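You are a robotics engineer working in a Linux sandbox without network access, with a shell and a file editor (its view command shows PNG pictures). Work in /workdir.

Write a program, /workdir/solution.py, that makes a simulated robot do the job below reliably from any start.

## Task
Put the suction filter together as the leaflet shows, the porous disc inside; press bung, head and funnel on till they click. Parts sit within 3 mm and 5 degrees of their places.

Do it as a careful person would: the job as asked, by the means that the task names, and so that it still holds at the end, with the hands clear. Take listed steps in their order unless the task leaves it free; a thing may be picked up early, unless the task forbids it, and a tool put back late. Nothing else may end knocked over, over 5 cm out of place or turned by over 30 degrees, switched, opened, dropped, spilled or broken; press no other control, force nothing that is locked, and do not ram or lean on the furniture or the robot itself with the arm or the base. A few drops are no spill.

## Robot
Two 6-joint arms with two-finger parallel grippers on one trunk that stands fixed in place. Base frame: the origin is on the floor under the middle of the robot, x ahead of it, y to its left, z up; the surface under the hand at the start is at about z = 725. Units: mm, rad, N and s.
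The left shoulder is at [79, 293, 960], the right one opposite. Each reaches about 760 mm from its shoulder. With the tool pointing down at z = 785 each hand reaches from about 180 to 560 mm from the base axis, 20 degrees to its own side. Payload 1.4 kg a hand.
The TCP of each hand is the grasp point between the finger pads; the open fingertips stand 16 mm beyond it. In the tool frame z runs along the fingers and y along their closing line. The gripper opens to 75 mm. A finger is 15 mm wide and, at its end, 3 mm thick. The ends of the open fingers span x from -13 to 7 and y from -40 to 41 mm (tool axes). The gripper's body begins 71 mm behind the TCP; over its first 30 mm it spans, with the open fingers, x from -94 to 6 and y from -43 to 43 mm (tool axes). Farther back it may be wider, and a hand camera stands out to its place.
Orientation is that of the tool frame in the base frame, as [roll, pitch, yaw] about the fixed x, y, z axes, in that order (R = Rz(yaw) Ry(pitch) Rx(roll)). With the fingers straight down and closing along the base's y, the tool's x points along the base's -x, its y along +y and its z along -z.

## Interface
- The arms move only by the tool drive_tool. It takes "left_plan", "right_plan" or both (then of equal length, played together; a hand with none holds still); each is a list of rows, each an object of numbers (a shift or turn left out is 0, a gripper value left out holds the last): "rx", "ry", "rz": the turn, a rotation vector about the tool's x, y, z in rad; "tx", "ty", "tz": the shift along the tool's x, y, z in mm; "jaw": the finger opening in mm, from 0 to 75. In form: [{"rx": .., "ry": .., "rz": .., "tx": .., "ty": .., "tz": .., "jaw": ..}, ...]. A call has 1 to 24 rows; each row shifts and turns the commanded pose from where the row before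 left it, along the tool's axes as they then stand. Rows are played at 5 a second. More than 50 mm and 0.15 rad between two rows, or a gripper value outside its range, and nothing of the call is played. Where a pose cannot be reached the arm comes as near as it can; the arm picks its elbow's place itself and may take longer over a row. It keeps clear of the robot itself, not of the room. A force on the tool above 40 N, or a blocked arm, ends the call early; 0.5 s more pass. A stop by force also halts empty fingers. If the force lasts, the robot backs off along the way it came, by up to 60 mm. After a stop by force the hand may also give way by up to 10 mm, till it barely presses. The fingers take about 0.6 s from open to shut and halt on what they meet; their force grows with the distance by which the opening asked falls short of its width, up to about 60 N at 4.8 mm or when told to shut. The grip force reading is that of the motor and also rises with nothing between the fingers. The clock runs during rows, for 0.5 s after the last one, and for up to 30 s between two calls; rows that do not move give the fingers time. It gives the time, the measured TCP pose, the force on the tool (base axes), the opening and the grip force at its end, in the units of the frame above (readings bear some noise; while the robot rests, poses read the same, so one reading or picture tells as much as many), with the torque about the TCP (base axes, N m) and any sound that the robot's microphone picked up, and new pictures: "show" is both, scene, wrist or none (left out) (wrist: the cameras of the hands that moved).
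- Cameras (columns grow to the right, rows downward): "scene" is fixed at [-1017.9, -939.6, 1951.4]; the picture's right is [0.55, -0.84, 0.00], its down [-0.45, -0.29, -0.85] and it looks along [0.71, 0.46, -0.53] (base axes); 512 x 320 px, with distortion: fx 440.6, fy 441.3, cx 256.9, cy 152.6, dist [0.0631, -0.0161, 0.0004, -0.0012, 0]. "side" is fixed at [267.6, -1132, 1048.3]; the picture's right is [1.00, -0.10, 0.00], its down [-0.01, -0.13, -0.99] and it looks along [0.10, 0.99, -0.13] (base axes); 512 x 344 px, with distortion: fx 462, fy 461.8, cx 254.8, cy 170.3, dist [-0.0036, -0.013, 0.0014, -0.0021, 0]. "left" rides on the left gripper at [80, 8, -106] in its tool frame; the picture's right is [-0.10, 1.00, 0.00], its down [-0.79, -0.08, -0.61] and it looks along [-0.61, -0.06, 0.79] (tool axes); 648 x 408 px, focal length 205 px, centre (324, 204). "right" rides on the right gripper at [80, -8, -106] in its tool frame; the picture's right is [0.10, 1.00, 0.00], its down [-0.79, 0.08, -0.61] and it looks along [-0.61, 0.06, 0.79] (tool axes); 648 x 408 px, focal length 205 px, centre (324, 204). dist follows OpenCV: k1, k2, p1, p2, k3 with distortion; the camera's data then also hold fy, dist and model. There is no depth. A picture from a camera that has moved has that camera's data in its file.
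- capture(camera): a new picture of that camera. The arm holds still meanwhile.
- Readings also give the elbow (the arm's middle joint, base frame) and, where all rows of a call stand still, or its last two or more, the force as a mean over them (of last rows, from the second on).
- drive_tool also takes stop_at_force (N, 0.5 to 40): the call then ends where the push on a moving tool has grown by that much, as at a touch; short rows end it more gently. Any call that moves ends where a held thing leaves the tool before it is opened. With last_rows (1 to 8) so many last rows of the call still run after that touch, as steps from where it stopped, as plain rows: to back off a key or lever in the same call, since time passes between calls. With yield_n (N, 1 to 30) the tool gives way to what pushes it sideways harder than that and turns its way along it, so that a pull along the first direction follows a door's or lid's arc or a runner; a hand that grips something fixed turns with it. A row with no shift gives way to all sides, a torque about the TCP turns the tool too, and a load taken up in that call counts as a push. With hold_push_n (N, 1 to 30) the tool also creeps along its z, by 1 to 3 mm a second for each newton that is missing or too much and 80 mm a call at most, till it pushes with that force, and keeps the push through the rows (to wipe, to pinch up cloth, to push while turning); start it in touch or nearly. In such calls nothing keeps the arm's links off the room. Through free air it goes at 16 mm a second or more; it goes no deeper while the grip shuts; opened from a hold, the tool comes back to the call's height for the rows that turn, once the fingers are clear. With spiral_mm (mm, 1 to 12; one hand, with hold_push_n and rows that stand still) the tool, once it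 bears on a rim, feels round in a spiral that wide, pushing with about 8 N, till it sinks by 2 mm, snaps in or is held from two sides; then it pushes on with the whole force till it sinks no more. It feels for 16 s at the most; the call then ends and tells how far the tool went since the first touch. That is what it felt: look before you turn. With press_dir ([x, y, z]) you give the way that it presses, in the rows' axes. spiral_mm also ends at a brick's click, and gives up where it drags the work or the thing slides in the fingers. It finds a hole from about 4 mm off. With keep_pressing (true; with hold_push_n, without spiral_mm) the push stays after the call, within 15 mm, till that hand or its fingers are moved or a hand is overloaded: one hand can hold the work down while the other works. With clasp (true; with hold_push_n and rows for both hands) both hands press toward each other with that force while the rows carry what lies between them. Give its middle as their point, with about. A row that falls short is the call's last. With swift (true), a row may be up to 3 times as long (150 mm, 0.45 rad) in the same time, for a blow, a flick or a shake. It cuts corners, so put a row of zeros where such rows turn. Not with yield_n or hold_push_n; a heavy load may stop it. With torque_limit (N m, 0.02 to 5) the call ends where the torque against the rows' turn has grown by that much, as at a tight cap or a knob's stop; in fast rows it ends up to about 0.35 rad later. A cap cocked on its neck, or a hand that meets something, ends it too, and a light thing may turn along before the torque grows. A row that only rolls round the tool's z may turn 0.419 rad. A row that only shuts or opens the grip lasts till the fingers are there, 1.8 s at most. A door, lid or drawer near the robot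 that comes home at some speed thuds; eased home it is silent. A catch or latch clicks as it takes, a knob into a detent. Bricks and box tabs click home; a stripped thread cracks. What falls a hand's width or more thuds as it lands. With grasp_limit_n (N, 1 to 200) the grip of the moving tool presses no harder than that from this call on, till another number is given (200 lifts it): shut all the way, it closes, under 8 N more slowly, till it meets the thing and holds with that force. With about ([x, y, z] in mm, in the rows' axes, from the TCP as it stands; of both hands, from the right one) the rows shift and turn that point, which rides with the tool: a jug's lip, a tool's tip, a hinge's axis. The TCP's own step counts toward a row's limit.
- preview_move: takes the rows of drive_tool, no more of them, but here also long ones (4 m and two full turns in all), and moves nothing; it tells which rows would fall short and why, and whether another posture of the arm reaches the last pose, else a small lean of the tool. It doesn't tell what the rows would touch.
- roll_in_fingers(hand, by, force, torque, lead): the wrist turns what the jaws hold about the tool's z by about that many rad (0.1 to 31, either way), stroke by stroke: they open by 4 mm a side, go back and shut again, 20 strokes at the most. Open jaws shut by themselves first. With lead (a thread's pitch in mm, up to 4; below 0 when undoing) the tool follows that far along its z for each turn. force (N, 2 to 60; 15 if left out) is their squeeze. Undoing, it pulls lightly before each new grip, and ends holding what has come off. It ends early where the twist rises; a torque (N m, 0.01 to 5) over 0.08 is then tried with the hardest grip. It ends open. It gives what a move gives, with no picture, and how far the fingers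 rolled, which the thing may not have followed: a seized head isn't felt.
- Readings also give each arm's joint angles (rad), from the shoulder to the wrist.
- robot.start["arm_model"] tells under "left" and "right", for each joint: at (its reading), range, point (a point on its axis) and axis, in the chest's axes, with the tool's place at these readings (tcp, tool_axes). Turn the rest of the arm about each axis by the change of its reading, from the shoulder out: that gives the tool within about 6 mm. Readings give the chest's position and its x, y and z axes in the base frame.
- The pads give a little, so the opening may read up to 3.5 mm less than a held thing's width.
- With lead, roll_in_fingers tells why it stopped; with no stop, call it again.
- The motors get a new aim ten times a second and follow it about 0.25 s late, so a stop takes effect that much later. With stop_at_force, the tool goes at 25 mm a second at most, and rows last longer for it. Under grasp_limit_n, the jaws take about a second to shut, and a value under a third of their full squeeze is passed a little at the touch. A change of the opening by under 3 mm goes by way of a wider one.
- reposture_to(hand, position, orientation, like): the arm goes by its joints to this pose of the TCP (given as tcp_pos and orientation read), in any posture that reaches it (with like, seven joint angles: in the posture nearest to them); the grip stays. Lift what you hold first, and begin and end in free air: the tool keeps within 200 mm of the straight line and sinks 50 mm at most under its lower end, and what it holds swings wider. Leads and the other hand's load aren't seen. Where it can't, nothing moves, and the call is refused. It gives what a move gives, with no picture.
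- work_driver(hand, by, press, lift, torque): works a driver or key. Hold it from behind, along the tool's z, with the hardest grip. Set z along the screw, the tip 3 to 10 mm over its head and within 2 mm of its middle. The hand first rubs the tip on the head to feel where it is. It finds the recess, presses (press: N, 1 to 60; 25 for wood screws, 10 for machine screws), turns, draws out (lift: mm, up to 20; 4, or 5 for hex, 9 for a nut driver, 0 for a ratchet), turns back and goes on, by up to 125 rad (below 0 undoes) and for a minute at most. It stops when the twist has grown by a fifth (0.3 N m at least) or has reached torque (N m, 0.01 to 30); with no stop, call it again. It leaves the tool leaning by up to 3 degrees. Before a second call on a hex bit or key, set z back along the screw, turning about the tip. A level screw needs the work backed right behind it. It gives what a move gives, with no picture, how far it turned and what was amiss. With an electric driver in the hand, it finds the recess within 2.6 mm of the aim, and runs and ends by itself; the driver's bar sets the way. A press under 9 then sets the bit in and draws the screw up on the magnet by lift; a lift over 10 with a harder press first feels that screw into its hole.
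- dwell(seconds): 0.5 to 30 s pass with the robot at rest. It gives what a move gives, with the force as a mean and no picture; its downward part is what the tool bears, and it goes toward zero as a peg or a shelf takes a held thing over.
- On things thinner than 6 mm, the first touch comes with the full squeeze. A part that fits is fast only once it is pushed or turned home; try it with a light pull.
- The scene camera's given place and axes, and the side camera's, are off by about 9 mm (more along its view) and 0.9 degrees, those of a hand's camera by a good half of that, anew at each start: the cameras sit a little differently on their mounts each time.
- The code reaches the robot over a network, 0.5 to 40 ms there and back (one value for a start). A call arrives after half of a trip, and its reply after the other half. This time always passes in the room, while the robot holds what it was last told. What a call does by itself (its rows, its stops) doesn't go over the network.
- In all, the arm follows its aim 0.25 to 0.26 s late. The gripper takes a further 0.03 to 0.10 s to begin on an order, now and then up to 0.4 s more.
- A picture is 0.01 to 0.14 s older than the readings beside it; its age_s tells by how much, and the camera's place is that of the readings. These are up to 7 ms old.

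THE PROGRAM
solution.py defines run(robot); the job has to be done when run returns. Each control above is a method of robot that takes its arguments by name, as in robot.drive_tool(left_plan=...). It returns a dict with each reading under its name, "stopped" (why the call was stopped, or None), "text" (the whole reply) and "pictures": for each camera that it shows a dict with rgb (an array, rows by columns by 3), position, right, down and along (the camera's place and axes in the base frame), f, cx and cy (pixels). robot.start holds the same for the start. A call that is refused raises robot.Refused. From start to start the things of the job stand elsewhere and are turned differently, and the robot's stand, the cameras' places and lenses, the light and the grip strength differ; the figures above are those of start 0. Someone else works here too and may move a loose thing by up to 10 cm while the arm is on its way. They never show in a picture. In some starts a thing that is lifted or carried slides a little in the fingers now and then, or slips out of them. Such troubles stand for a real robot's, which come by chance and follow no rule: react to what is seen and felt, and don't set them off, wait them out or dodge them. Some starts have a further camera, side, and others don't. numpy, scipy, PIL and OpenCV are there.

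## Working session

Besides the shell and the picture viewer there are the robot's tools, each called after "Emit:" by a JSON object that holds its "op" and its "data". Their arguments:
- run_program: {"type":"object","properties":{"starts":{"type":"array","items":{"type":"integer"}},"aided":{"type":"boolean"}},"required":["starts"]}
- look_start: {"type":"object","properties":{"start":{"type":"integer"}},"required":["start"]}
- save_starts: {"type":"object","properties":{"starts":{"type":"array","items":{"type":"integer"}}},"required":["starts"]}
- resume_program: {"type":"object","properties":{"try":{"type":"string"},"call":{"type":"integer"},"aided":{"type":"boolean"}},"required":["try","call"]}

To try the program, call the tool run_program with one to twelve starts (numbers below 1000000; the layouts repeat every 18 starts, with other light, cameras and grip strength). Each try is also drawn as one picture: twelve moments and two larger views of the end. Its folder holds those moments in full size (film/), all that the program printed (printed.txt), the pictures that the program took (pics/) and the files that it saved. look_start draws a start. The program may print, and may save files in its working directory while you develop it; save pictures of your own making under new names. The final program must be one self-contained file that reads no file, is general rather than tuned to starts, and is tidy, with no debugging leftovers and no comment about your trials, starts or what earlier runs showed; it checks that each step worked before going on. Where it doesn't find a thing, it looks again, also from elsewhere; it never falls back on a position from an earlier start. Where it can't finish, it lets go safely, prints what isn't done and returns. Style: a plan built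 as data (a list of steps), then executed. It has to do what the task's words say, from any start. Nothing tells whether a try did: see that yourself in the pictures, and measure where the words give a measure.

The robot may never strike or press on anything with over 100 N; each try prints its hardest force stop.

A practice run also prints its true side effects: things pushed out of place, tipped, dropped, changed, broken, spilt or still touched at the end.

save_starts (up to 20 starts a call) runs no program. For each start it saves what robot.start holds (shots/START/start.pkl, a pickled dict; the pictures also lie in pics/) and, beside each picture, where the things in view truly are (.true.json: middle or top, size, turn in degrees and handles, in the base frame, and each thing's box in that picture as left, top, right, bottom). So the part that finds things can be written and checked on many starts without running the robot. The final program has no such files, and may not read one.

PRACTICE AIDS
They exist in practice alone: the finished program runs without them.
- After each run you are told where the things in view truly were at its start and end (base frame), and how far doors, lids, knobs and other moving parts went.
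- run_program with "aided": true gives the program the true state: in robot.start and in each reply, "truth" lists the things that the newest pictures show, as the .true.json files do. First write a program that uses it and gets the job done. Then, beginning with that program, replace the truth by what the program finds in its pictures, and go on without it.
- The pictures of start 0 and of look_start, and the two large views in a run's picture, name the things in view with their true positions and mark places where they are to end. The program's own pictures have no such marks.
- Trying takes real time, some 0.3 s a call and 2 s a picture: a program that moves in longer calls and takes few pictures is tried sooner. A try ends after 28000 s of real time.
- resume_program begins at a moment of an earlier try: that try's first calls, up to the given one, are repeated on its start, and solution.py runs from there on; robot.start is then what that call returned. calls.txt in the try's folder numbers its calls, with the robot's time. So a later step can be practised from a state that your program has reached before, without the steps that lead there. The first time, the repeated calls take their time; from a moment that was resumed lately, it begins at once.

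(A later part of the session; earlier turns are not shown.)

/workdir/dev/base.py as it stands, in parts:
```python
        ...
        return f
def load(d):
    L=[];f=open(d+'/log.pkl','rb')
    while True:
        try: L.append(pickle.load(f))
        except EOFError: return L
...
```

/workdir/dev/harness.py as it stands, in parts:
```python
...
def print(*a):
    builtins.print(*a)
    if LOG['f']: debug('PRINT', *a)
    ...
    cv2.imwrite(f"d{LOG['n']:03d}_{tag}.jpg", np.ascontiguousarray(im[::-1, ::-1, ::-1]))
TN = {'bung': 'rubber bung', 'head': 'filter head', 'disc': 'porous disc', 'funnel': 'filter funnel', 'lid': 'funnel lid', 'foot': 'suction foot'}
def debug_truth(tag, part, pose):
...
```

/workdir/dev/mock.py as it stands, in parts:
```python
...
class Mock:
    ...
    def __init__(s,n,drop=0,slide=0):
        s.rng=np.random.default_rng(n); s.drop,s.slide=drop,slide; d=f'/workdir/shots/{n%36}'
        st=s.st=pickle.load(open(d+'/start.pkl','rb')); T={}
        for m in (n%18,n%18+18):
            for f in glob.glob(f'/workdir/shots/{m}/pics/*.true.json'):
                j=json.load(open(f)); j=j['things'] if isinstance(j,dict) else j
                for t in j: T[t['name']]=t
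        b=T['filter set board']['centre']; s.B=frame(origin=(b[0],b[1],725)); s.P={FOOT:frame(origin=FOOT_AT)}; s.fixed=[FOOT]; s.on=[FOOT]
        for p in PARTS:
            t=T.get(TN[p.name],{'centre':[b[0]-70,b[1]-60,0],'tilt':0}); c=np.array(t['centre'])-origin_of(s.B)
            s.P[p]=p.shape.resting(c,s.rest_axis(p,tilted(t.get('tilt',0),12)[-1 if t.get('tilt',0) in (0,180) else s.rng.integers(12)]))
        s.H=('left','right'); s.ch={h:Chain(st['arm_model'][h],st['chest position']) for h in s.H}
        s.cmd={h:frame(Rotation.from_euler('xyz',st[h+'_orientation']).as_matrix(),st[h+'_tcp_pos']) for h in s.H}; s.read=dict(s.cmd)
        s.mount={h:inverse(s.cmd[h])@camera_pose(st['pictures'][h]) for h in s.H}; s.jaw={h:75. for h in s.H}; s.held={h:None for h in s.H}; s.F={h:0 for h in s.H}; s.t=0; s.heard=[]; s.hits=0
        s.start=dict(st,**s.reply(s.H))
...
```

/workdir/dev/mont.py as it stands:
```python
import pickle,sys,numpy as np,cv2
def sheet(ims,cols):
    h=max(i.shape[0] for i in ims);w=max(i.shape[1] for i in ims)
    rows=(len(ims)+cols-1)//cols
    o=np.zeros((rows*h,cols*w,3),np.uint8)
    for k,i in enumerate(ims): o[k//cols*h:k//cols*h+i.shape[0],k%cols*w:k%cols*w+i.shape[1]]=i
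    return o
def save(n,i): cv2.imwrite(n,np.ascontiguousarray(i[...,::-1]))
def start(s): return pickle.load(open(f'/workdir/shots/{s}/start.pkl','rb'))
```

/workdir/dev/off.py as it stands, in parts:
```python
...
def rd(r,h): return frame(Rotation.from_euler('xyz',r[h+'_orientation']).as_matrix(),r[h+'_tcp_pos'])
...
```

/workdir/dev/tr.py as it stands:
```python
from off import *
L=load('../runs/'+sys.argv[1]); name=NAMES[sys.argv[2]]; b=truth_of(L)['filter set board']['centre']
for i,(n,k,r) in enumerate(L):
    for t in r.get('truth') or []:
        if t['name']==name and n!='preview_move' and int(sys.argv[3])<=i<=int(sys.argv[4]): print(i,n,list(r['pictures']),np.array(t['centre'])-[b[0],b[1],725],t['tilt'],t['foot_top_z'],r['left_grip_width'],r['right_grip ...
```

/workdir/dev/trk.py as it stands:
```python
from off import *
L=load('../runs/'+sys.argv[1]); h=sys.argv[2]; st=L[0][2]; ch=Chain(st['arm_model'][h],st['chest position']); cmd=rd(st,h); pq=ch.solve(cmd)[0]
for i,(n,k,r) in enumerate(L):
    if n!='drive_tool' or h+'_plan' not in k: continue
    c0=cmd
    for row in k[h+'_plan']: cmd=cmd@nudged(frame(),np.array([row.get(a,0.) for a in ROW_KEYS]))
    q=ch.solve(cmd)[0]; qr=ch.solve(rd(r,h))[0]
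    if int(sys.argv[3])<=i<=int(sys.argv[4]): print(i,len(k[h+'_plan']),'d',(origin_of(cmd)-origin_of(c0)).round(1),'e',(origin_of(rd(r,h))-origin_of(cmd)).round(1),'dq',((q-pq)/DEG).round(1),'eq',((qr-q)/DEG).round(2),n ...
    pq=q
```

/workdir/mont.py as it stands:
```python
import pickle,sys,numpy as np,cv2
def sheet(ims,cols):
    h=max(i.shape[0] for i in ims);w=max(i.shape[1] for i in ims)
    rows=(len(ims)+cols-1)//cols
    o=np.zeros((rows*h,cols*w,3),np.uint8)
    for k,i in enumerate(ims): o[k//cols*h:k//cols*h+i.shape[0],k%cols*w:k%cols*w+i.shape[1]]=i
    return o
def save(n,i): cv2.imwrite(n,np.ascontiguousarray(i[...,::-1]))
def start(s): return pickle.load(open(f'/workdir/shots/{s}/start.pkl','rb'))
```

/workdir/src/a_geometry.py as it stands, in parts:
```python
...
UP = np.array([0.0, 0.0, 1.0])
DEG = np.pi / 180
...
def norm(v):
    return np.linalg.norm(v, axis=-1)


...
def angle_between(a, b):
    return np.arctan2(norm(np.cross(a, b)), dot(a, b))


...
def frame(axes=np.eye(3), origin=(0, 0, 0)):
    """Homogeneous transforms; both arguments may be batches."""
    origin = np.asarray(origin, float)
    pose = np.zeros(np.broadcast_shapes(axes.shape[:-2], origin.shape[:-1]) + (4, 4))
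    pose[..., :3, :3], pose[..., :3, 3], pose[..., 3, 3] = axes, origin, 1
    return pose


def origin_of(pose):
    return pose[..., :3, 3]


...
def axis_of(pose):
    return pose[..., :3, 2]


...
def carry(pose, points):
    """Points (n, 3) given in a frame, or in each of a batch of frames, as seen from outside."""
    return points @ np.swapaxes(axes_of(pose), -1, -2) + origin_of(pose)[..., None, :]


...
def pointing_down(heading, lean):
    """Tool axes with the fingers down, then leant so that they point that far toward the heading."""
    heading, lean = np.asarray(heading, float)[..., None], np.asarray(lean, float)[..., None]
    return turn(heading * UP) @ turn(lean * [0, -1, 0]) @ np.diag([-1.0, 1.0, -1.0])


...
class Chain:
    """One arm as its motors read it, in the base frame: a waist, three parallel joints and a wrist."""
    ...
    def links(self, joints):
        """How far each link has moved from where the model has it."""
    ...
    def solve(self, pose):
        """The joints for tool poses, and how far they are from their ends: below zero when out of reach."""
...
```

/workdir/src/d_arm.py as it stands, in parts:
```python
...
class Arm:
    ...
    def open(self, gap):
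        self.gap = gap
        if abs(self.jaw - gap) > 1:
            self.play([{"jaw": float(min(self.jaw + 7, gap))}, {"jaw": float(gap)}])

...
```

```bash
cat /tmp/mock_all.txt | cut -c1-150 | uniq -c
```

```text
      1 == 0
      1 The suction filter is put together.
      1   on ['foot', 'bung', 'head', 'disc', 'funnel', 'lid'] 4 hits 8 calls 205 t 285 cpu 25
      1 == 1
      1 The suction filter is put together.
      1   on ['foot', 'bung', 'head', 'disc', 'funnel', 'lid'] 4 hits 0 calls 205 t 284 cpu 25
      1 == 2
      1 The suction filter is put together.
      1   on ['foot', 'bung', 'head', 'disc', 'funnel', 'lid'] 4 hits 4 calls 201 t 277 cpu 28
      1 == 3
      1 The suction filter is put together.
      1   on ['foot', 'bung', 'head', 'disc', 'funnel', 'lid'] 4 hits 3 calls 199 t 279 cpu 44
      1 == 4
      1 The suction filter is put together.
      1   on ['foot', 'bung', 'head', 'disc', 'funnel', 'lid'] 4 hits 0 calls 201 t 278 cpu 27
      1 == 5
      1 The suction filter is put together.
      1   on ['foot', 'bung', 'head', 'disc', 'funnel', 'lid'] 4 hits 3 calls 204 t 286 cpu 26
      1 == 6
      1 The suction filter is put together.
      1   on ['foot', 'bung', 'head', 'disc', 'funnel', 'lid'] 4 hits 5 calls 201 t 275 cpu 24
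      1 == 7
      1 The suction filter is put together.
      1   on ['foot', 'bung', 'head', 'disc', 'funnel', 'lid'] 4 hits 3 calls 232 t 325 cpu 29
      1 == 8
      1 The suction filter is put together.
      1   on ['foot', 'bung', 'head', 'disc', 'funnel', 'lid'] 4 hits 3 calls 205 t 288 cpu 24
      1 == 9
      1 The suction filter is put together.
      1   on ['foot', 'bung', 'head', 'disc', 'funnel', 'lid'] 4 hits 0 calls 199 t 275 cpu 25
      1 == 10
      1 The suction filter is put together.
      1   on ['foot', 'bung', 'head', 'disc', 'funnel', 'lid'] 4 hits 3 calls 200 t 278 cpu 24
      1 == 11
      1 The suction filter is put together.
      1   on ['foot', 'bung', 'head', 'disc', 'funnel', 'lid'] 4 hits 3 calls 202 t 280 cpu 30
      1 == 12
      1 The suction filter is put together.
      1   on ['foot', 'bung', 'head', 'disc', 'funnel', 'lid'] 4 hits 0 calls 203 t 280 cpu 27
      1 == 13
      1 The suction filter is put together.
      1   on ['foot', 'bung', 'head', 'disc', 'funnel', 'lid'] 4 hits 0 calls 205 t 283 cpu 25
      1 == 14
      1 The suction filter is put together.
      1   on ['foot', 'bung', 'head', 'disc', 'funnel', 'lid'] 4 hits 0 calls 197 t 268 cpu 22
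      1 == 15
      1 The suction filter is put together.
      1   on ['foot', 'bung', 'head', 'disc', 'funnel', 'lid'] 4 hits 3 calls 200 t 275 cpu 23
      1 == 16
      1 The suction filter is put together.
      1   on ['foot', 'bung', 'head', 'disc', 'funnel', 'lid'] 4 hits 3 calls 201 t 278 cpu 21
      1 == 17
      1 The suction filter is put together.
      1   on ['foot', 'bung', 'head', 'disc', 'funnel', 'lid'] 4 hits 0 calls 236 t 338 cpu 27
```

```bash
cd /workdir/dev && ls -la ../runs/016_start13/log.pkl && python - <<'EOF'
s=open('base.py').read()
s=s.replace("def load(d):\n    L=[];f=open(d+'/log.pkl','rb')\n    while True:","def load(d,most=10**9):\n    L=[];f=open(d+'/log.pkl','rb')\n    while True:\n        if len(L)>most: return L")
open('base.py','w').write(s)
s=open('trk.py').read().replace("load('../runs/'+sys.argv[1])","load('../runs/'+sys.argv[1],int(sys.argv[4]))").replace("((q-pq)/DEG).round(1)","((q-pq)/DEG).round(2)")
open('trk.py','w').write(s)
s=open('tr.py').read().replace("load('../runs/'+sys.argv[1])","load('../runs/'+sys.argv[1],int(sys.argv[4]))")
open('tr.py','w').write(s)
EOF
python trk.py 016_start13 right 86 112; python trk.py 016_start13 left 53 66; df -h /workdir | tail -1
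```

```text
-rw-r--r-- 1 agent agent 201121108 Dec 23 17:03 ../runs/016_start13/log.pkl
86 2 d [0. 0. 0.] e [ 1.3 -2.1 -2. ] dq [0. 0. 0. 0. 0. 0.] eq [-0.15  0.03  0.55 -0.81  0.4  -0.39] [ 0.  0. -2.]
88 13 d [141.   51.4  72.4] e [-0.5  2.5  1.8] dq [ -7.14  26.05 -62.68  37.19   1.09   2.52] eq [ 0.15 -0.71  0.9  -0.92 -0.43 -0.36] [-4. -3. -1.]
89 2 d [0. 0. 0.] e [-0.5  2.4  1.7] dq [0. 0. 0. 0. 0. 0.] eq [ 0.15 -0.73  0.96 -0.96 -0.44 -0.37] [-5. -4. -1.]
90 8 d [ 0.2  1.4 -9.1] e [-2.3 -1.7 -2.2] dq [-0.03 -0.36  2.76 -2.96 -0.56 -0.53] eq [ 0.02 -0.17  0.81 -0.11  0.08  0.12] [ 2.  2. -0.]
91 4 d [1.8 1.4 1.6] e [-0.1  0.   1.3] dq [ 0.    0.76 -1.76  1.    0.    0.  ] eq [ 0.01 -0.88  1.34 -1.03  0.01  0.1 ] [-4. -5. -2.]
92 4 d [-1.4 -1.2 -2.1] e [-2.1 -1.4 -0.5] dq [-0.01 -0.6   1.58 -0.98 -0.   -0.01] eq [ 0.04 -0.24  0.53  0.12  0.09  0.14] [ 3.  2. -0.]
93 4 d [1.3 1.  0.7] e [0.1 0.2 1.5] dq [-0.01  0.55 -1.17  0.62 -0.   -0.01] eq [-0.   -0.44  0.5  -0.4   0.    0.09] [-4. -3.  0.]
94 2 d [0. 0. 0.] e [0.2 0.2 1.5] dq [0. 0. 0. 0. 0. 0.] eq [-0.01 -0.42  0.45 -0.38 -0.    0.09] [-4. -2. -1.]
95 8 d [-1.4 -0.6 -7.9] e [-2.  -1.3 -0.9] dq [ 0.05 -0.27  2.29 -1.99  0.06  0.13] eq [ 0.03 -0.15  0.45  0.14  0.04  0.05] [ 3.  2. -0.]
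96 4 d [1.4 1.  1.3] e [1.5 1.3 1.9] dq [-0.    0.52 -1.27  0.74 -0.   -0.  ] eq [ 0.02 -0.16 -0.11 -0.27  0.03  0.03] [-4. -3. -1.]
97 5 d [-2.4 -1.8 -1.6] e [-0.2 -0.1 -2.3] dq [ 0.   -0.95  2.13 -1.17  0.    0.  ] eq [ 0.    0.43 -0.28  0.16 -0.02  0.02] [4. 3. 0.]
98 4 d [0.8 0.7 2.6] e [ 0.4  0.7 -2.1] dq [ 0.    0.28 -1.09  0.82  0.    0.  ] eq [ 0.01  0.18  0.14 -0.41 -0.06  0.03] [-2. -1. -2.]
99 2 d [0. 0. 0.] e [ 0.5  0.7 -2. ] dq [0. 0. 0. 0. 0. 0.] eq [ 0.01  0.05  0.38 -0.63 -0.05  0.02] [-2. -0. -1.]
100 3 d [-0.4  0.1 -0.3] e [ 0.9  0.7 -1.5] dq [ 0.01 -0.44  0.9  -0.72 -0.07  0.03] eq [ 0.01  0.51 -0.59  0.15  0.02 -0.  ] [-1. -0. -1.]
101 3 d [-0.4 -0.1 -0.2] e [ 0.8  1.  -1.1] dq [ 0.02 -0.11  0.25 -0.14  0.01  0.02] eq [ 0.07  0.54 -0.75  0.28  0.07 -0.06] [ 2.  0. -1.]
102 4 d [-0.  0. -2.] e [-0.7 -0.4 -2.4] dq [ 0.    0.06  0.34 -0.41  0.    0.  ] eq [ 0.04  0.16  0.25 -0.16  0.06 -0.03] [5. 4. 1.]
103 4 d [-0.  0. -2.] e [-0.5 -0.2 -1.4] dq [ 0.    0.07  0.33 -0.4   0.    0.  ] eq [-0.   -0.03  0.36 -0.27 -0.04 -0.01] [4. 4. 1.]
104 4 d [-0.  0. -2.] e [-0.2 -0.6 -0.8] dq [ 0.    0.07  0.33 -0.4   0.    0.  ] eq [-0.05 -0.03  0.24 -0.13 -0.05 -0.06] [3. 2. 1.]
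105 4 d [-0.  0. -2.] e [-0.2 -0.8 -0.6] dq [ 0.    0.08  0.32 -0.4   0.    0.  ] eq [-0.08 -0.08  0.28 -0.13 -0.05 -0.08] [ 1.  3. -0.]
106 6 d [-0.   0.1 -5. ] e [ 0.1 -0.5  0.6] dq [ 0.01  0.21  0.77 -0.98  0.    0.01] eq [-0.07 -0.06 -0.03  0.11 -0.02  0.03] [2. 2. 1.]
107 6 d [-0.   0.1 -5. ] e [-0.4 -0.2  3.2] dq [ 0.01  0.23  0.73 -0.96  0.    0.01] eq [ 0.01 -0.24 -0.29  0.56 -0.03 -0.  ] [-3. -2.  2.]
108 6 d [-0.   0.1 -5. ] e [-0.3 -0.9  4. ] dq [ 0.01  0.25  0.69 -0.94  0.    0.01] eq [-0.07 -0.39 -0.21  0.63 -0.02  0.04] [-1. -0.  4.]
109 6 d [-0.   0.1 -5. ] e [-0.3 -1.   5.2] dq [ 0.01  0.27  0.65 -0.93  0.    0.01] eq [-0.08 -0.62 -0.06  0.6  -0.02  0.03] [2. 2. 9.]
110 6 d [-0.   0.1 -5. ] e [-0.1 -1.2  5.1] dq [ 0.01  0.29  0.62 -0.91  0.    0.01] eq [-0.15 -0.76  0.23  0.34 -0.14 -0.04] [1. 1. 8.]
111 6 d [-0.   0.1 -5. ] e [-0.3 -1.   8. ] dq [ 0.01  0.31  0.58 -0.9   0.    0.01] eq [-0.12 -0.94 -0.1   0.86 -0.13 -0.01] [-1. -1.  9.]
112 8 d [ 0.  -0.2  9.8] e [ 0.1 -0.9 -0.1] dq [-0.02 -0.59 -1.17  1.77 -0.   -0.02] eq [-0.11 -0.65  1.25 -1.02 -0.07 -0.01] [-3. -2. -3.]
53 3 d [ 1.5 -3.3  6. ] e [ 1.4 -2.6 -0.2] dq [ 0.39 -0.02 -1.29  0.68  0.85  0.97] eq [ 0.03  0.47 -0.81  0.02 -0.33 -0.18] [-3.  3. -0.]
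54 2 d [0. 0. 0.] e [ 1.2 -2.8 -0.1] dq [0. 0. 0. 0. 0. 0.] eq [ 0.1   0.47 -0.82  0.04 -0.18 -0.06] [-2.  1. -1.]
55 2 d [0. 0. 0.] e [ 1.3 -2.8 -0.1] dq [0. 0. 0. 0. 0. 0.] eq [ 0.1   0.49 -0.87  0.06 -0.19 -0.07] [-2.  2. -1.]
56 8 d [  0.6  -0.5 -14.6] e [-0.8 -1.1  3.2] dq [-0.    0.67  2.11 -2.86 -0.02 -0.03] eq [ 0.09  0.21 -1.15  1.17 -0.18  0.02] [ 0. -0.  2.]
57 4 d [ 0.6  0.8 -2.2] e [-1.8 -0.5  1.6] dq [-0.11  0.09  0.35 -0.44 -0.03 -0.11] eq [ 0.11  0.12 -0.61  0.9  -0.16  0.09] [ 1. -0.  2.]
58 3 d [ 0.9 -0.2  0.5] e [-0.1 -2.2  1.7] dq [-0.05  0.25 -0.58  0.33 -0.01 -0.04] eq [ 0.15  0.18 -0.71  0.42 -0.12  0.18] [-5.  3. -1.]
59 3 d [-0.9  1.2  0.1] e [-0.4 -2.1  0.2] dq [-0.04 -0.46  0.84 -0.38 -0.01 -0.03] eq [ 0.16  0.7  -1.37  0.97 -0.15  0.14] [ 1. -1.  1.]
60 2 d [0. 0. 0.] e [-0.5 -2.   0.1] dq [0. 0. 0. 0. 0. 0.] eq [ 0.16  0.66 -1.27  0.91 -0.15  0.13] [ 2. -2.  0.]
61 7 d [ 0.7  0.9 -6.2] e [-1.7 -1.   1.2] dq [-0.12  0.3   0.87 -1.17  0.02 -0.03] eq [ 0.14  0.25 -0.78  0.94 -0.18  0.15] [1. 0. 1.]
62 3 d [ 0.9 -0.5  0.3] e [-1.7 -0.9  1.1] dq [-0.02  0.29 -0.61  0.32 -0.   -0.02] eq [ 0.13  0.08 -0.42  0.64 -0.15  0.24] [-5.  3. -0.]
63 4 d [-0. -0. -2.] e [-1.  -1.3  2.6] dq [ 0.    0.1   0.27 -0.37  0.    0.  ] eq [ 0.12  0.27 -1.13  1.16 -0.15  0.23] [-1. -0.  0.]
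64 4 d [-0. -0. -2.] e [-2.2 -0.6  1.9] dq [ 0.    0.11  0.26 -0.37  0.    0.  ] eq [ 0.14  0.17 -0.79  1.15 -0.18  0.14] [ 0. -1.  2.]
65 4 d [-0. -0. -2.] e [-1.8 -0.5  3.4] dq [ 0.    0.11  0.25 -0.37  0.    0.  ] eq [ 0.1   0.01 -0.84  1.24 -0.16  0.21] [-3.  2.  3.]
66 4 d [-0. -0. -2.] e [-1.8 -0.7  4.4] dq [ 0.    0.11  0.25 -0.36  0.    0.  ] eq [ 0.11 -0.01 -1.03  1.46 -0.16  0.23] [ 2. -1. 10.]
/dev/vda        252G  3.9G   78G   5% /
```

```bash
cd /workdir && f=runs/016_start4/out.txt; awk '/STEP lay the disc into the head 1$/{p=1} p{print}' $f | grep -v '\]    \|check' | sed -n '1,26p' | cut -c1-150; echo ...;  grep -v '\]    [a-z]* [0-9]\|check' $f | grep -B9 'STOPPED.*force' | cut -c1-150; echo; grep -v '\]    [a-z]* [0-9]\|check' runs/016_start13/out.txt | grep -B7 'STOPPED.*force' | cut -c1-150; for s in 0 1 4; do awk '/STEP lay the disc into the head 1$/{exit} /STEP|pushed|placed|heard/{print}' runs/016_start$s/out.txt | cut -c1-150; done
```

```text
[149 237s] STEP lay the disc into the head 1
[149 237s] move disc 0 lean 10.0 grasp 8 costs 2.0 2.0 4.0 direct [ 4.02 10.14]
[150 237s] route left 135.0 0 16.8 26
[152 241s] refit 0.84 disc [ 99.41 223.79  13.6 ] tilt 0.0 [-0. -0.] true [ 99. 224.  14.] tilt 0 @152
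[154 242s] route left 0.0 0 39.9 10
[157 247s] refit 0.81 disc [ 99.5  223.89  13.61] tilt 0.0 [-0. -0.] true [ 99. 224.  14.] tilt 0 @157
[159 250s] refit 0.81 disc [ 99.6  223.92  13.62] tilt 0.0 [-0. -0.] true [ 99. 224.  14.] tilt 0 @159
[161 254s] gripped 38.6 40 21.9 [-1.88  0.24  0.99]
[163 256s] held 0.8 [-0.2  -0.31  0.04 -0.21  0.14 -0.47] 38.6
[163 256s] held disc [ 97.93 224.5   29.37] tilt 0.4 [-0.17 -0.32] true [ 98. 225.  29.] tilt 0 @163
[164 256s] route left 120.0 0.5 15.7 35
[166 262s] held 0.73 [-0.19 -0.05  0.03  0.24  0.02 -0.43] 38.6
[166 262s] held disc [ 26.71   0.58 124.12] tilt 0.9 [-0.86  0.36] true [ 26.   0. 124.] tilt 0 @166
[166 262s] base head [26.18 -0.34 66.9 ] tilt 0.0 [0. 0.] true [25.  0. 79.] tilt 0 @166
[169 267s] held 0.68 [-0.16 -0.13  0.03 -0.35 -0.13  0.34] 38.6
[169 267s] held disc [ 26.15   0.33 110.49] tilt 0.4 [-0.36 -0.11] true [ 26.   1. 111.] tilt 0 @169
[169 267s] base head [26.31 -0.28 66.9 ] tilt 0.0 [0. 0.] true [25.  0. 79.] tilt 0 @169
[174 274s] held 0.7 [-0.3  -0.1   0.05 -0.39 -0.11  0.48] 38.6
[174 274s] held disc [ 26.68  -0.29 108.43] tilt 0.6 [-0.39 -0.44] true [ 26.   0. 109.] tilt 1 @174
[174 274s] base head [26.28 -0.35 66.9 ] tilt 0.0 [0. 0.] true [25.  0. 79.] tilt 0 @174
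[179 280s]   push 5.5 [ 0.11 -0.26 12.95] [ 0.27  0.24 23.78] [0.31, 0.02, -0.05]
[180 282s] pushed 15.8 eased [-3.75  2.99 10.54] ['snap', 'snap']
[182 284s] held 0.7 [-0.13 -0.16  0.03 -0.26 -0.08  0.37] 38.6
[182 284s] held disc [ 26.65  -0.63 108.2 ] tilt 0.8 [-0.21 -0.73] true [ 26.   0. 109.] tilt 1 @182
[182 284s] base head [26.29 -0.55 66.9 ] tilt 0.0 [0. 0.] true [25.  0. 79.] tilt 0 @182
[187 290s]   push 5.5 [-0.3  -0.55 12.01] [ 0.38 -0.07 22.72] [0.22, 0.06, -0.05]
...
[355 528s]    miss [ 0.55 -5.94 -8.09] [ 5.97 -7.   -7.  ]
[356 530s]    miss [ 0.21 -6.29 -8.19] [ 6.36 -7.   -7.  ]
[357 531s]    miss [ 0.21 -6.29 -8.19] [ 6.5 -7.  -7. ]
[358 532s]    miss [ 0.21 -6.49 -8.09] [ 6.65 -7.   -7.  ]
[359 533s]   push 5.5 [-0.29  5.78 15.52] [-0.09  0.41 22.47] [0.2, -0.16, -0.05]
[360 535s] pushed 18.2 eased [-4.31  3.97  8.38] ['snap', 'snap', 'pop', 'snap', 'pop', 'snap']
[362 538s] held 0.71 [ 0.54 -1.11  0.06 -0.17 -0.11  0.2 ] 38.6
[362 538s] held disc [ 28.75   0.49 111.31] tilt 0.5 [ 0.51 -0.15] true [ 28.   2. 112.] tilt 1 @362
[362 538s] base head [28.65 -4.11 66.9 ] tilt 0.0 [0. 0.] true [26.  0. 80.] tilt 3 @362
[363 539s] STOPPED stopped in row 6 (left hand): the force on the tool passed its limit at 44 N (the readings are from after the stop); the commanded 
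--
[404 605s]    miss [ 5.2  -2.2  -5.94] [ 7. -7. -7.]
[405 606s]    miss [ 5.2  -2.2  -5.94] [ 7. -7. -7.]
[406 607s]    miss [ 5.2  -2.2  -5.94] [ 7. -7. -7.]
[407 608s]    miss [ 5.2  -2.2  -5.94] [ 7. -7. -7.]
[408 610s]   push 5.5 [-4.1   1.86 13.97] [ 1.29 -0.5  23.83] [-0.19, 0.34, 0.0]
[409 612s] pushed 16.8 eased [-4.4   5.51  9.5 ] ['snap', 'snap', 'pop', 'snap', 'pop', 'snap', 'pop', 'snap', 'pop', 'snap']
[411 614s] held 0.68 [-1.3  -2.83 -0.09 -0.22 -0.03  0.53] 38.6
[411 614s] held disc [ 24.86  -3.76 108.33] tilt 0.9 [-0.23 -0.9 ] true [ 25.  -2. 109.] tilt 3 @411
[411 614s] base head [27.9  -5.68 66.9 ] tilt 0.0 [0. 0.] true [26. -1. 80.] tilt 2 @411
[412 617s] STOPPED stopped in row 13 (left hand): the force on the tool passed its limit at 46 N (the readings are from after the stop); the commanded

[687 1006s]    miss [ 0.   -0.52 -1.66] [ 6.78  2.54 -7.  ]
[688 1007s]    miss [ 0.   -0.62 -1.76] [ 6.78  2.18 -7.  ]
[689 1008s]   push 5.5 [ 0.06 -0.07  9.21] [ 1.78  1.12 15.03] [-0.01, 0.16, -0.03]
[690 1010s] pushed 10.9 eased [-0.39  0.1  10.42] ['snap', 'pop', 'snap', 'snap', 'pop', 'snap', 'pop', 'snap', 'pop', 'snap', 'pop', 'snap', 'pop', '
[692 1012s] held 0.69 [-0.05 -0.68  0.   -0.16  0.01  0.08] 38.5
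[692 1012s] held disc [ 29.56   2.31 105.7 ] tilt 0.4 [0.41 0.17] true [ 27.   1. 108.] tilt 2 @692
[692 1012s] base head [31.34  2.47 66.9 ] tilt 0.0 [0. 0.] true [27.  0. 79.] tilt 0 @692
[693 1015s] STOPPED stopped in row 8 (right hand): the force on the tool passed its limit at 44 N (the readings are from after the stop); the commande
[0 0s] STEP find the foot 1
[12 25s] STEP put the bung into the foot 1
[54 96s] pushed 5.5 eased [-3.02  1.52 -0.73] []
[57 100s] placed 0.81 [-0.82 -0.34  1.66] bung [24.75 -0.96 66.16] tilt 0.2 [-0.16 -0.08] true [25.  0. 66.] tilt 0 @57
[57 100s] STEP press the bung on till it clicks 1
[70 117s] TEXT heard: snap
[70 117s] pushed -0.5 eased [-0.11  0.05  4.3 ] ['snap']
[71 120s] STEP put the head into the bung 1
[114 185s] pushed 21.0 eased [-4.83 -3.86 -2.1 ] ['snap']
[117 189s] placed 0.17 [0.32 0.13 1.53] head [25.57  1.68 68.43] tilt 7.1 [0.43 7.04] true [25.  0. 87.] tilt 0 @117
[117 189s] STEP put the head into the bung 2
[133 215s] TEXT heard: pop
[154 244s] TEXT heard: snap
[155 245s] pushed 17.4 eased [-2.62  1.41  5.9 ] ['snap', 'pop', 'snap']
[158 250s] placed 0.25 [ 0.78 -1.21  5.34] head [26.64 -0.33 72.24] tilt 4.7 [-2.84 -3.76] true [25.  0. 84.] tilt 1 @158
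[158 250s] STEP press the head on till it clicks 1
[165 259s] TEXT heard: snap
[176 275s] pushed 9.3 eased [-5.32  1.94 12.81] ['snap', 'pop', 'snap', 'snap']
[0 0s] STEP find the foot 1
[12 26s] STEP put the bung into the foot 1
[22 49s] STEP put the bung into the foot 2
[39 72s] STEP put the bung into the foot 3
[85 137s] pushed 4.6 eased [-2.5   1.77 -0.05] []
[88 142s] placed 0.86 [-0.44  0.27  2.36] bung [24.68 -0.49 66.86] tilt 0.2 [-0.06  0.15] true [25.  0. 66.] tilt 0 @88
[88 142s] STEP press the bung on till it clicks 1
[101 159s] TEXT heard: snap
[101 159s] pushed -0.6 eased [-0.03 -0.58  2.66] ['snap']
[102 161s] STEP put the head into the bung 1
[144 225s] TEXT heard: snap
[145 227s] pushed 12.8 eased [-4.22 -2.89  2.42] ['snap', 'snap']
[148 232s] placed 0.45 [-0.42 -0.34  7.85] head [24.44  0.35 74.75] tilt 0.4 [-0.06 -0.38] true [25.  1. 79.] tilt 0 @148
[0 0s] STEP find the foot 1
[12 25s] STEP put the bung into the foot 1
[51 91s] pushed 6.8 eased [-3.03  2.57  1.49] []
[54 96s] placed 0.83 [-0.26  0.54  2.41] bung [25.16  0.48 66.91] tilt 0.2 [0.1  0.18] true [25.  0. 66.] tilt 0 @54
[54 96s] STEP press the bung on till it clicks 1
[66 112s] TEXT heard: snap
[67 113s] pushed 0.4 eased [ 0.51 -0.41  6.27] ['snap']
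[68 115s] STEP put the head into the bung 1
[104 169s] pushed 21.6 eased [-4.8  -2.99  0.67] ['snap']
[107 174s] placed 0.23 [-0.4   0.56  4.52] head [25.03  0.3  71.42] tilt 3.7 [-1.99  3.11] true [26.  0. 87.] tilt 0 @107
[107 174s] STEP put the head into the bung 2
[145 230s] TEXT heard: snap
[146 232s] pushed 13.0 eased [-1.79  1.73  6.36] ['snap', 'snap']
[149 237s] placed 0.45 [1.32 0.19 6.37] head [26.52 -0.44 73.27] tilt 1.0 [-0.48  0.82] true [25.  0. 79.] tilt 0 @149
```

```bash
cd /workdir/dev && python trk.py 016_start4 left 358 363;  python trk.py 016_start13 right 689 693; grep -v '\]    [a-z]* [0-9]\|check' ../runs/016_start13/out.txt | grep -m1 -B8 'reach far' | cut -c1-150; grep 'MOCK HIT' -B3 /tmp/m0/out.txt | head -12;  grep 'MOCK HIT' -B3 /tmp/m3/out.txt | head -8
```

```text
358 3 d [0.1 0.  0. ] e [-6.6 13.1 15.1] dq [-0.01  0.18 -0.36  0.18 -0.   -0.01] eq [-0.53 -6.45  9.59 -1.84  0.28 -0.41] [ 0. -1. 22.]
359 4 d [ 0.1 -0.  -2. ] e [-7.  13.  16.8] dq [-0.01 -0.28  1.03 -0.75 -0.   -0.01] eq [-0.47 -6.41  9.1  -1.44  0.29 -0.47] [ 1. -0. 23.]
360 8 d [ 0.1  0.1 11.7] e [-6.5 12.2  7.3] dq [-0.01  2.97 -8.67  5.7   0.   -0.01] eq [-0.45 -7.3  13.21 -4.33  0.27 -0.44] [-4.  3.  8.]
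361 5 d [-0.  -0.  -3.2] e [-6.6 12.4 10. ] dq [ 0.    0.34  0.   -0.34 -0.    0.  ] eq [-0.49 -7.93 13.89 -4.39  0.22 -0.37] [ 2. -1. 15.]
362 2 d [0. 0. 0.] e [-6.6 12.4 10. ] dq [0. 0. 0. 0. 0. 0.] eq [-0.49 -7.93 13.89 -4.39  0.22 -0.37] [ 2. -1. 14.]
363 7 d [ 2.4  0.7 -6.1] e [-4.   8.6 18.1] dq [-0.11  0.87 -0.    0.19  0.43  0.02] eq [-0.47 -4.89  5.48 -0.83 -0.06 -0.08] [-9.  8. 10.]
689 4 d [-0.  -0.4 -2. ] e [-6.7 -1.7 10.5] dq [-0.03 -0.33  1.11 -0.78 -0.01 -0.03] eq [ 0.3  -1.04 -0.32  2.29  0.17  0.64] [ 1.  0. 15.]
690 5 d [ 0.1 -0.1  4.4] e [-6.  -1.3  6.9] dq [-0.01  0.33 -1.65  1.32 -0.   -0.01] eq [ 0.29 -0.48 -0.6   2.07  0.16  0.64] [0. 0. 9.]
691 5 d [ 0.1 -0.1  4.1] e [-5.3 -0.7  3.7] dq [-0.01  0.42 -1.77  1.34 -0.   -0.01] eq [ 0.29  0.03 -0.85  1.82  0.16  0.64] [-4. -4.  2.]
692 2 d [0. 0. 0.] e [-5.3 -0.6  3.8] dq [0. 0. 0. 0. 0. 0.] eq [ 0.3   0.1  -1.02  1.91  0.16  0.65] [-5. -2.  4.]
693 8 d [ 4.4 -1.1 -6.8] e [-1.2  5.8 14.7] dq [-0.33  5.55 -9.53  4.54  0.22  0.03] eq [ 0.44 -2.69  1.97 -0.88 -0.42  0.31] [-5. -3.  6.]
[330 490s] TEXT heard: snap
[330 490s]    miss [ 1.24  0.8  -7.91] [ 2.5  -5.58 -7.  ]
[331 492s]    miss [ 1.3   0.73 -7.9 ] [ 3.37 -5.02 -7.  ]
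[332 493s]   push 5.5 [-1.2  -0.79 14.96] [-3.46 -2.62 18.42] [0.11, 0.06, -0.01]
[333 495s] pushed 17.1 eased [-1.37 -0.61  8.23] ['snap', 'pop', 'snap', 'snap', 'pop', 'snap']
[335 497s] held 0.73 [-0.59 -7.72 -0.08 -1.32  0.06 -0.38] 38.9
[335 497s] held disc [ 27.82   4.67 110.3 ] tilt 7.7 [-5.46 -5.33] true [ 27.   4. 111.] tilt 8 @335
[335 497s] base head [30.    6.23 66.9 ] tilt 0.0 [0. 0.] true [26.  1. 79.] tilt 1 @335
[335 497s] PRINT Could not lay the disc into the head this time: the right arm does not reach far enough.
[125 175s]   push 3.5 [0.  0.  3.5] [0. 0. 0.] [0, 0, 0]
[126 177s]   push 1.5 [0.  0.  1.5] [0. 0. 0.] [0, 0, 0]
[127 178s]   push -0.5 [ 0.    0.   -0.47] [0.   0.   0.06] [0, 0, 0]
[127 178s] MOCK HIT head
[127 178s] MOCK HIT head
[127 178s] MOCK HIT head
[128 179s]   push -2.5 [ 0.01  0.   -0.83] [0.   0.   2.86] [0, 0, 0]
[128 179s] MOCK HIT head
[128 179s] MOCK HIT head
[128 179s] MOCK HIT head
[128 179s] MOCK HIT head
[129 180s]   push -4.5 [ 0.01  0.   -1.19] [0.   0.   5.67] [0, 0, 0]
[125 180s]   push 1.5 [-0.   0.   1.5] [0. 0. 0.] [0, 0, 0]
[126 182s]   push -0.5 [-0.   0.  -0.5] [0. 0. 0.] [0, 0, 0]
[127 183s]   push -2.5 [ 0.    0.   -0.87] [0.  0.  2.8] [0, 0, 0]
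[127 183s] MOCK HIT head
[127 183s] MOCK HIT head
[127 183s] MOCK HIT head
```

```bash
cd /workdir && ls runs/016_start13/film; python - <<'EOF'
import cv2,numpy as np,glob,json
ims=[]
for s in range(40):
    f=f'shots/{s}/pics/000_side.true.json'
    try: j=json.load(open(f))
    except: continue
    for t in j['things']:
        if t['name']=='filter head' and t['centre'][1]<-180:
            b=t['box']; im=cv2.imread(f.replace('.true.json','.png')); cx,cy=(b[0]+b[2])//2,(b[1]+b[3])//2
            c=im[cy-25:cy+25,cx-25:cx+25]
            if c.shape[:2]==(50,50): ims.append(cv2.resize(c,None,fx=5,fy=5,interpolation=cv2.INTER_CUBIC))
cv2.imwrite('v/a.png',np.hstack(ims[:5]))
EOF
```

```text
00_0s.png
01_77s.png
02_127s.png
03_254s.png
04_390s.png
05_664s.png
06_817s.png
07_1114s.png
08_1371s.png
09_1871s.png
10_2189s.png
11_2463s.png
```

View /workdir/v/a.png

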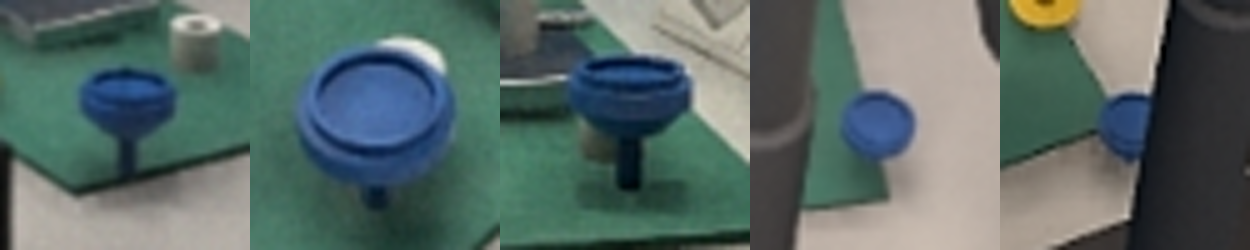

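```bash
cd /workdir/dev && cat > t12.py <<'EOF'
from off import *
for run,h,ks in (('016_start4','left',(166,179,358,362,363)),('016_start13','right',(89,100,111,332,689,692,693))):
    L=load('../runs/'+run,max(ks)); st=L[0][2]; ch=Chain(st['arm_model'][h],st['chest position'])
    print(ch.limits.T)
    for i in ks:
        q=np.array(L[i][2][h+'_joint angles'])[ch.live]; lk=ch.links(q); P=[carry(lk[k],ch.points[k+1][None])[0] for k in range(3)]
        r=rd(L[i][2],h); print(i,q,'bend',angle_between(P[1]-P[0],P[2]-P[1])/DEG,ch.solve(r)[1],'rad',norm((origin_of(r)-ch.points[0])[:2]),origin_of(r)[2]-725,'lean',angle_between(axis_of(r),-UP)/DEG, L[i][2][h+'_wrist_force'])
    del L
print(norm(np.diff(ch.points,axis=0)))
for z in (100,130,170,210,240):
    out=[]
    for rad in (400,440,480,520,560):
        for lean in range(0,80,2):
            q,s=ch.solve(frame(pointing_down(0,lean*DEG),[ch.points[0][0]+rad,ch.points[0][1],725+z])); lk=ch.links(q); P=[carry(lk[k],ch.points[k+1][None])[0] for k in range(3)]
            if s>0.05 and angle_between(P[1]-P[0],P[2]-P[1])/DEG>30: break
        out.append(lean)
    print(z,out)
EOF
python t12.py
```

```text
[[-2.58 -1.54  0.03 -1.54  0.03 -2.06]
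 [ 3.02  2.06  3.05  1.54  3.11  2.06]]
166 [0.74 0.8  1.14 0.99 1.58 0.04] bend 51.41170960566908 0.5447478211301522 rad 466.9561863815491 141.10000000000002 lean 11.976561156286914 [-3.3, 2.8, -1.4]
179 [0.74 0.85 1.13 0.98 1.58 0.04] bend 51.182526512757384 0.5547759997940662 rad 466.28344384076087 122.79999999999995 lean 10.313266435243657 [0.4, -0.3, 23.9]
358 [0.71 1.17 0.54 1.42 1.53 0.04] bend 17.206139766180012 0.057696820519500536 rad 471.3898280616586 122.29999999999995 lean 2.389270857584247 [0.3, -0.6, 21.7]
362 [0.71 1.19 0.49 1.46 1.53 0.04] bend 14.284058181014409 0.020032480984856216 rad 472.0066524954919 123.70000000000005 lean 2.4430665889022607 [1.8, -0.7, 14.5]
363 [0.71 1.26 0.35 1.52 1.53 0.04] bend 6.0907866920274385 -0.039095804186443095 rad 477.79791753418095 125.70000000000005 lean 2.409624438098966 [-9.1, 7.6, 9.9]
[[-2.58 -1.54  0.03 -1.54  0.03 -2.06]
 [ 3.02  2.06  3.05  1.54  3.11  2.06]]
89 [0.66 0.92 0.91 1.08 1.6  0.05] bend 38.27951664373788 0.4600081465454753 rad 494.89489793288436 145.5 lean 13.458080852822329 [-4.7, -3.5, -0.8]
100 [0.66 0.93 0.96 1.02 1.6  0.05] bend 41.25889617127293 0.5215553574817962 rad 496.06956165441153 127.39999999999998 lean 13.44869428434663 [-1.1, -0.5, -0.6]
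111 [0.66 0.94 1.07 0.9  1.6  0.05] bend 47.56143017302764 0.6377961703978572 rad 494.171559278759 98.70000000000005 lean 13.722247538287315 [-1.1, -0.6, 8.7]
332 [0.64 1.1  0.66 1.22 1.55 0.05] bend 24.2420585107242 0.16091046551151678 rad 502.6108335481837 124.39999999999998 lean 9.405058448503397 [-3.3, -2.3, 18.6]
689 [0.65 1.16 0.53 1.31 1.59 0.05] bend 16.736320776868023 0.055156853505385905 rad 501.24010214666583 124.29999999999995 lean 7.729129271629866 [0.9, 0.4, 15.0]
692 [0.65 1.2  0.46 1.35 1.59 0.04] bend 12.668330082141162 0.010503341251906217 rad 503.04004810750405 126.0 lean 7.672222703230986 [-4.6, -2.5, 3.7]
693 [0.64 1.25 0.34 1.38 1.59 0.04] bend 5.964768244470869 -0.03526339866075978 rad 513.0203992045541 130.10000000000002 lean 9.638154569584545 [-5.3, -3.0, 5.8]
[ 45.54 264.03 252.24  83.87  52.94]
100 [0, 0, 6, 14, 24]
130 [0, 0, 6, 16, 26]
170 [0, 0, 10, 20, 28]
210 [0, 4, 14, 24, 32]
240 [2, 8, 18, 26, 34]
```

```bash
cd /workdir/dev && cat > hist.py <<'EOF'
import pickle,sys,numpy as np
for run in sys.argv[2:]:
    f=open('../runs/'+run+'/log.pkl','rb'); i=0; last=None; out=[]
    while True:
        try: n,k,r=pickle.load(f)
        except EOFError: break
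        for t in r.get('truth') or []:
            if sys.argv[1] in t['name'] and (last is None or np.abs(np.subtract(t['centre'],last)).max()>1.5): last=t['centre']; out.append(f"{i}:{[int(x) for x in last]}")
        i+=1
    print(run,' '.join(out))
EOF
python hist.py 'filter set' 016_start{13,0,1,4}; python hist.py 'funnel lid' 016_start{13,0,1,4}; for s in 13 0 1 4; do echo $s gripped $(grep -c gripped ../runs/016_start$s/out.txt) lost $(grep -c 'STOPPED.*left the tool' ../runs/016_start$s/out.txt); grep -E '\] held [01]' ../runs/016_start$s/out.txt | tr -d '[]' | awk '{if ($8*$8+$10*$10>6) print}'; done; grep -v '\]    \|check' ../runs/016_start1/out.txt | grep -B3 -A4 'STOPPED.*left the tool' | cut -c1-130
```

```text
016_start13 0:[430, -10, 743] 282:[432, -9, 743] 793:[434, -10, 743] 1080:[436, -11, 743] 1641:[438, -11, 743]
016_start0 0:[430, 40, 743] 494:[432, 39, 743] 802:[434, 39, 743] 1200:[435, 37, 743] 1344:[437, 37, 743] 1421:[437, 35, 743] 1529:[439, 35, 743] 1557:[441, 34, 743]
016_start1 0:[430, -10, 743] 415:[432, -11, 743] 739:[434, -12, 743] 907:[435, -10, 743] 1203:[437, -10, 743] 1646:[439, -11, 743]
016_start4 0:[380, -10, 743] 479:[382, -11, 743] 851:[382, -13, 743]
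016_start13 0:[351, -165, 747] 281:[353, -164, 747] 800:[355, -165, 747] 1097:[357, -166, 747] 1644:[359, -166, 747]
016_start0 0:[364, -186, 747] 538:[366, -187, 747] 806:[368, -187, 747] 1224:[369, -189, 747] 1366:[371, -189, 747] 1425:[371, -191, 747] 1534:[373, -191, 747]
016_start1 0:[323, -108, 747] 414:[325, -109, 747] 741:[327, -110, 747] 909:[328, -108, 747] 1202:[330, -108, 747] 1655:[332, -109, 747]
016_start4 0:[249, 118, 744] 714:[247, 117, 743]
13 gripped 17 lost 1
1407 2074s held 0.58  1.17 44.18 -1.72  4.29 -0.39 -2.36 38.2
1417 2097s held 0.29   2.26 -29.44  -5.33 -11.84  -0.18   0.21 38.2
1427 2121s held 0.57 -3.93 -7.14  2.56  6.52 -0.3   3.11 38.5
0 gripped 15 lost 0
134 216s held 0.57  1.12  3.29 -0.4   1.86 -2.3   2.47 54.4
1560 2351s held 0.42 -1.22 -1.86  2.5  -4.39 -0.04  1.86 38.9
1568 2364s held 0.39 -0.09 -1.6   0.67 -6.51  1.37  6.35 39.0
1 gripped 16 lost 4
1355 2007s held 0.84  0.05 -0.64 -0.02 -2.95  0.46 -1.46 38.8
4 gripped 15 lost 3
416 623s held 0.9 -1.93  4.37  0.16  3.04  0.41  0.26 38.3
[37 70s] held 0.8 [-0.42 -0.34  0.11 -0.15 -0.29 -0.39] 41.8
[37 70s] held bung [-50.33 217.3   39.83] tilt 0.9 [-0.89 -0.23] true [-50. 218.  39.] tilt 0 @37
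[38 70s] route left 100.0 0 17.1 46
[39 72s] STOPPED stopped in row 11 (left hand): the held thing left the tool; the commanded pose is now the measured one
[39 72s] PRINT Could not put the bung into the foot this time: the left arm was stopped (stopped in row 11 (left hand): the held t
[39 72s] STEP put the bung into the foot 3
[42 76s] route left 115.0 0 75.8 23
[45 80s] detected bung 0.89
--
[215 333s] PRINT Could not lay the disc into the head this time: the left arm does not reach far enough.
[215 333s] STEP lay the disc into the head 2
[217 334s] route left 140.0 0 9.7 48
[218 339s] STOPPED stopped in row 20 (left hand): the held thing left the tool; the commanded pose is now the measured one
[218 339s] TEXT heard: thud
[218 339s] PRINT Could not lay the disc into the head this time: the left arm was stopped (stopped in row 20 (left hand): the held
[218 339s] STEP lay the disc into the head 3
[221 342s] route left 115.0 0 28.1 25
--
[1015 1483s] held 0.82 [ 0.05 -0.6  -0.02  0.74  0.42 -1.12] 38.5
[1015 1483s] held disc [ -48.3  -210.11   30.59] tilt 0.6 [-0.6  -0.01] true [ -48. -211.   30.] tilt 0 @1015
[1016 1483s] route right 120.0 0 16.8 53
[1017 1487s] STOPPED stopped in row 14 (right hand): the held thing left the tool; the commanded pose is now the measured one
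[1017 1487s] TEXT heard: thud
[1017 1487s] PRINT Could not lay the disc into the head this time: the right arm was stopped (stopped in row 14 (right hand): the 
[1017 1487s] STEP press the head on till it clicks 1
[1020 1489s] route right 0.0 0 21.3 24
--
[1355 2007s] held 0.84 [ 0.05 -0.64 -0.02 -2.95  0.46 -1.46] 38.8
[1355 2007s] held disc [ -42.23 -211.09   33.36] tilt 0.4 [-0.35 -0.02] true [ -41. -211.   32.] tilt 0 @1355
[1356 2007s] route right 100.0 0 19.6 51
[1357 2011s] STOPPED stopped in row 16 (right hand): the held thing left the tool; the commanded pose is now the measured one
[1357 2011s] PRINT Could not lay the disc into the head this time: the right arm was stopped (stopped in row 16 (right hand): the 
[1357 2011s] STEP lay the disc into the head 13
[1360 2014s] route right 115.0 0 23.1 35
[1362 2017s] route left 115.0 0 119.2 25
```

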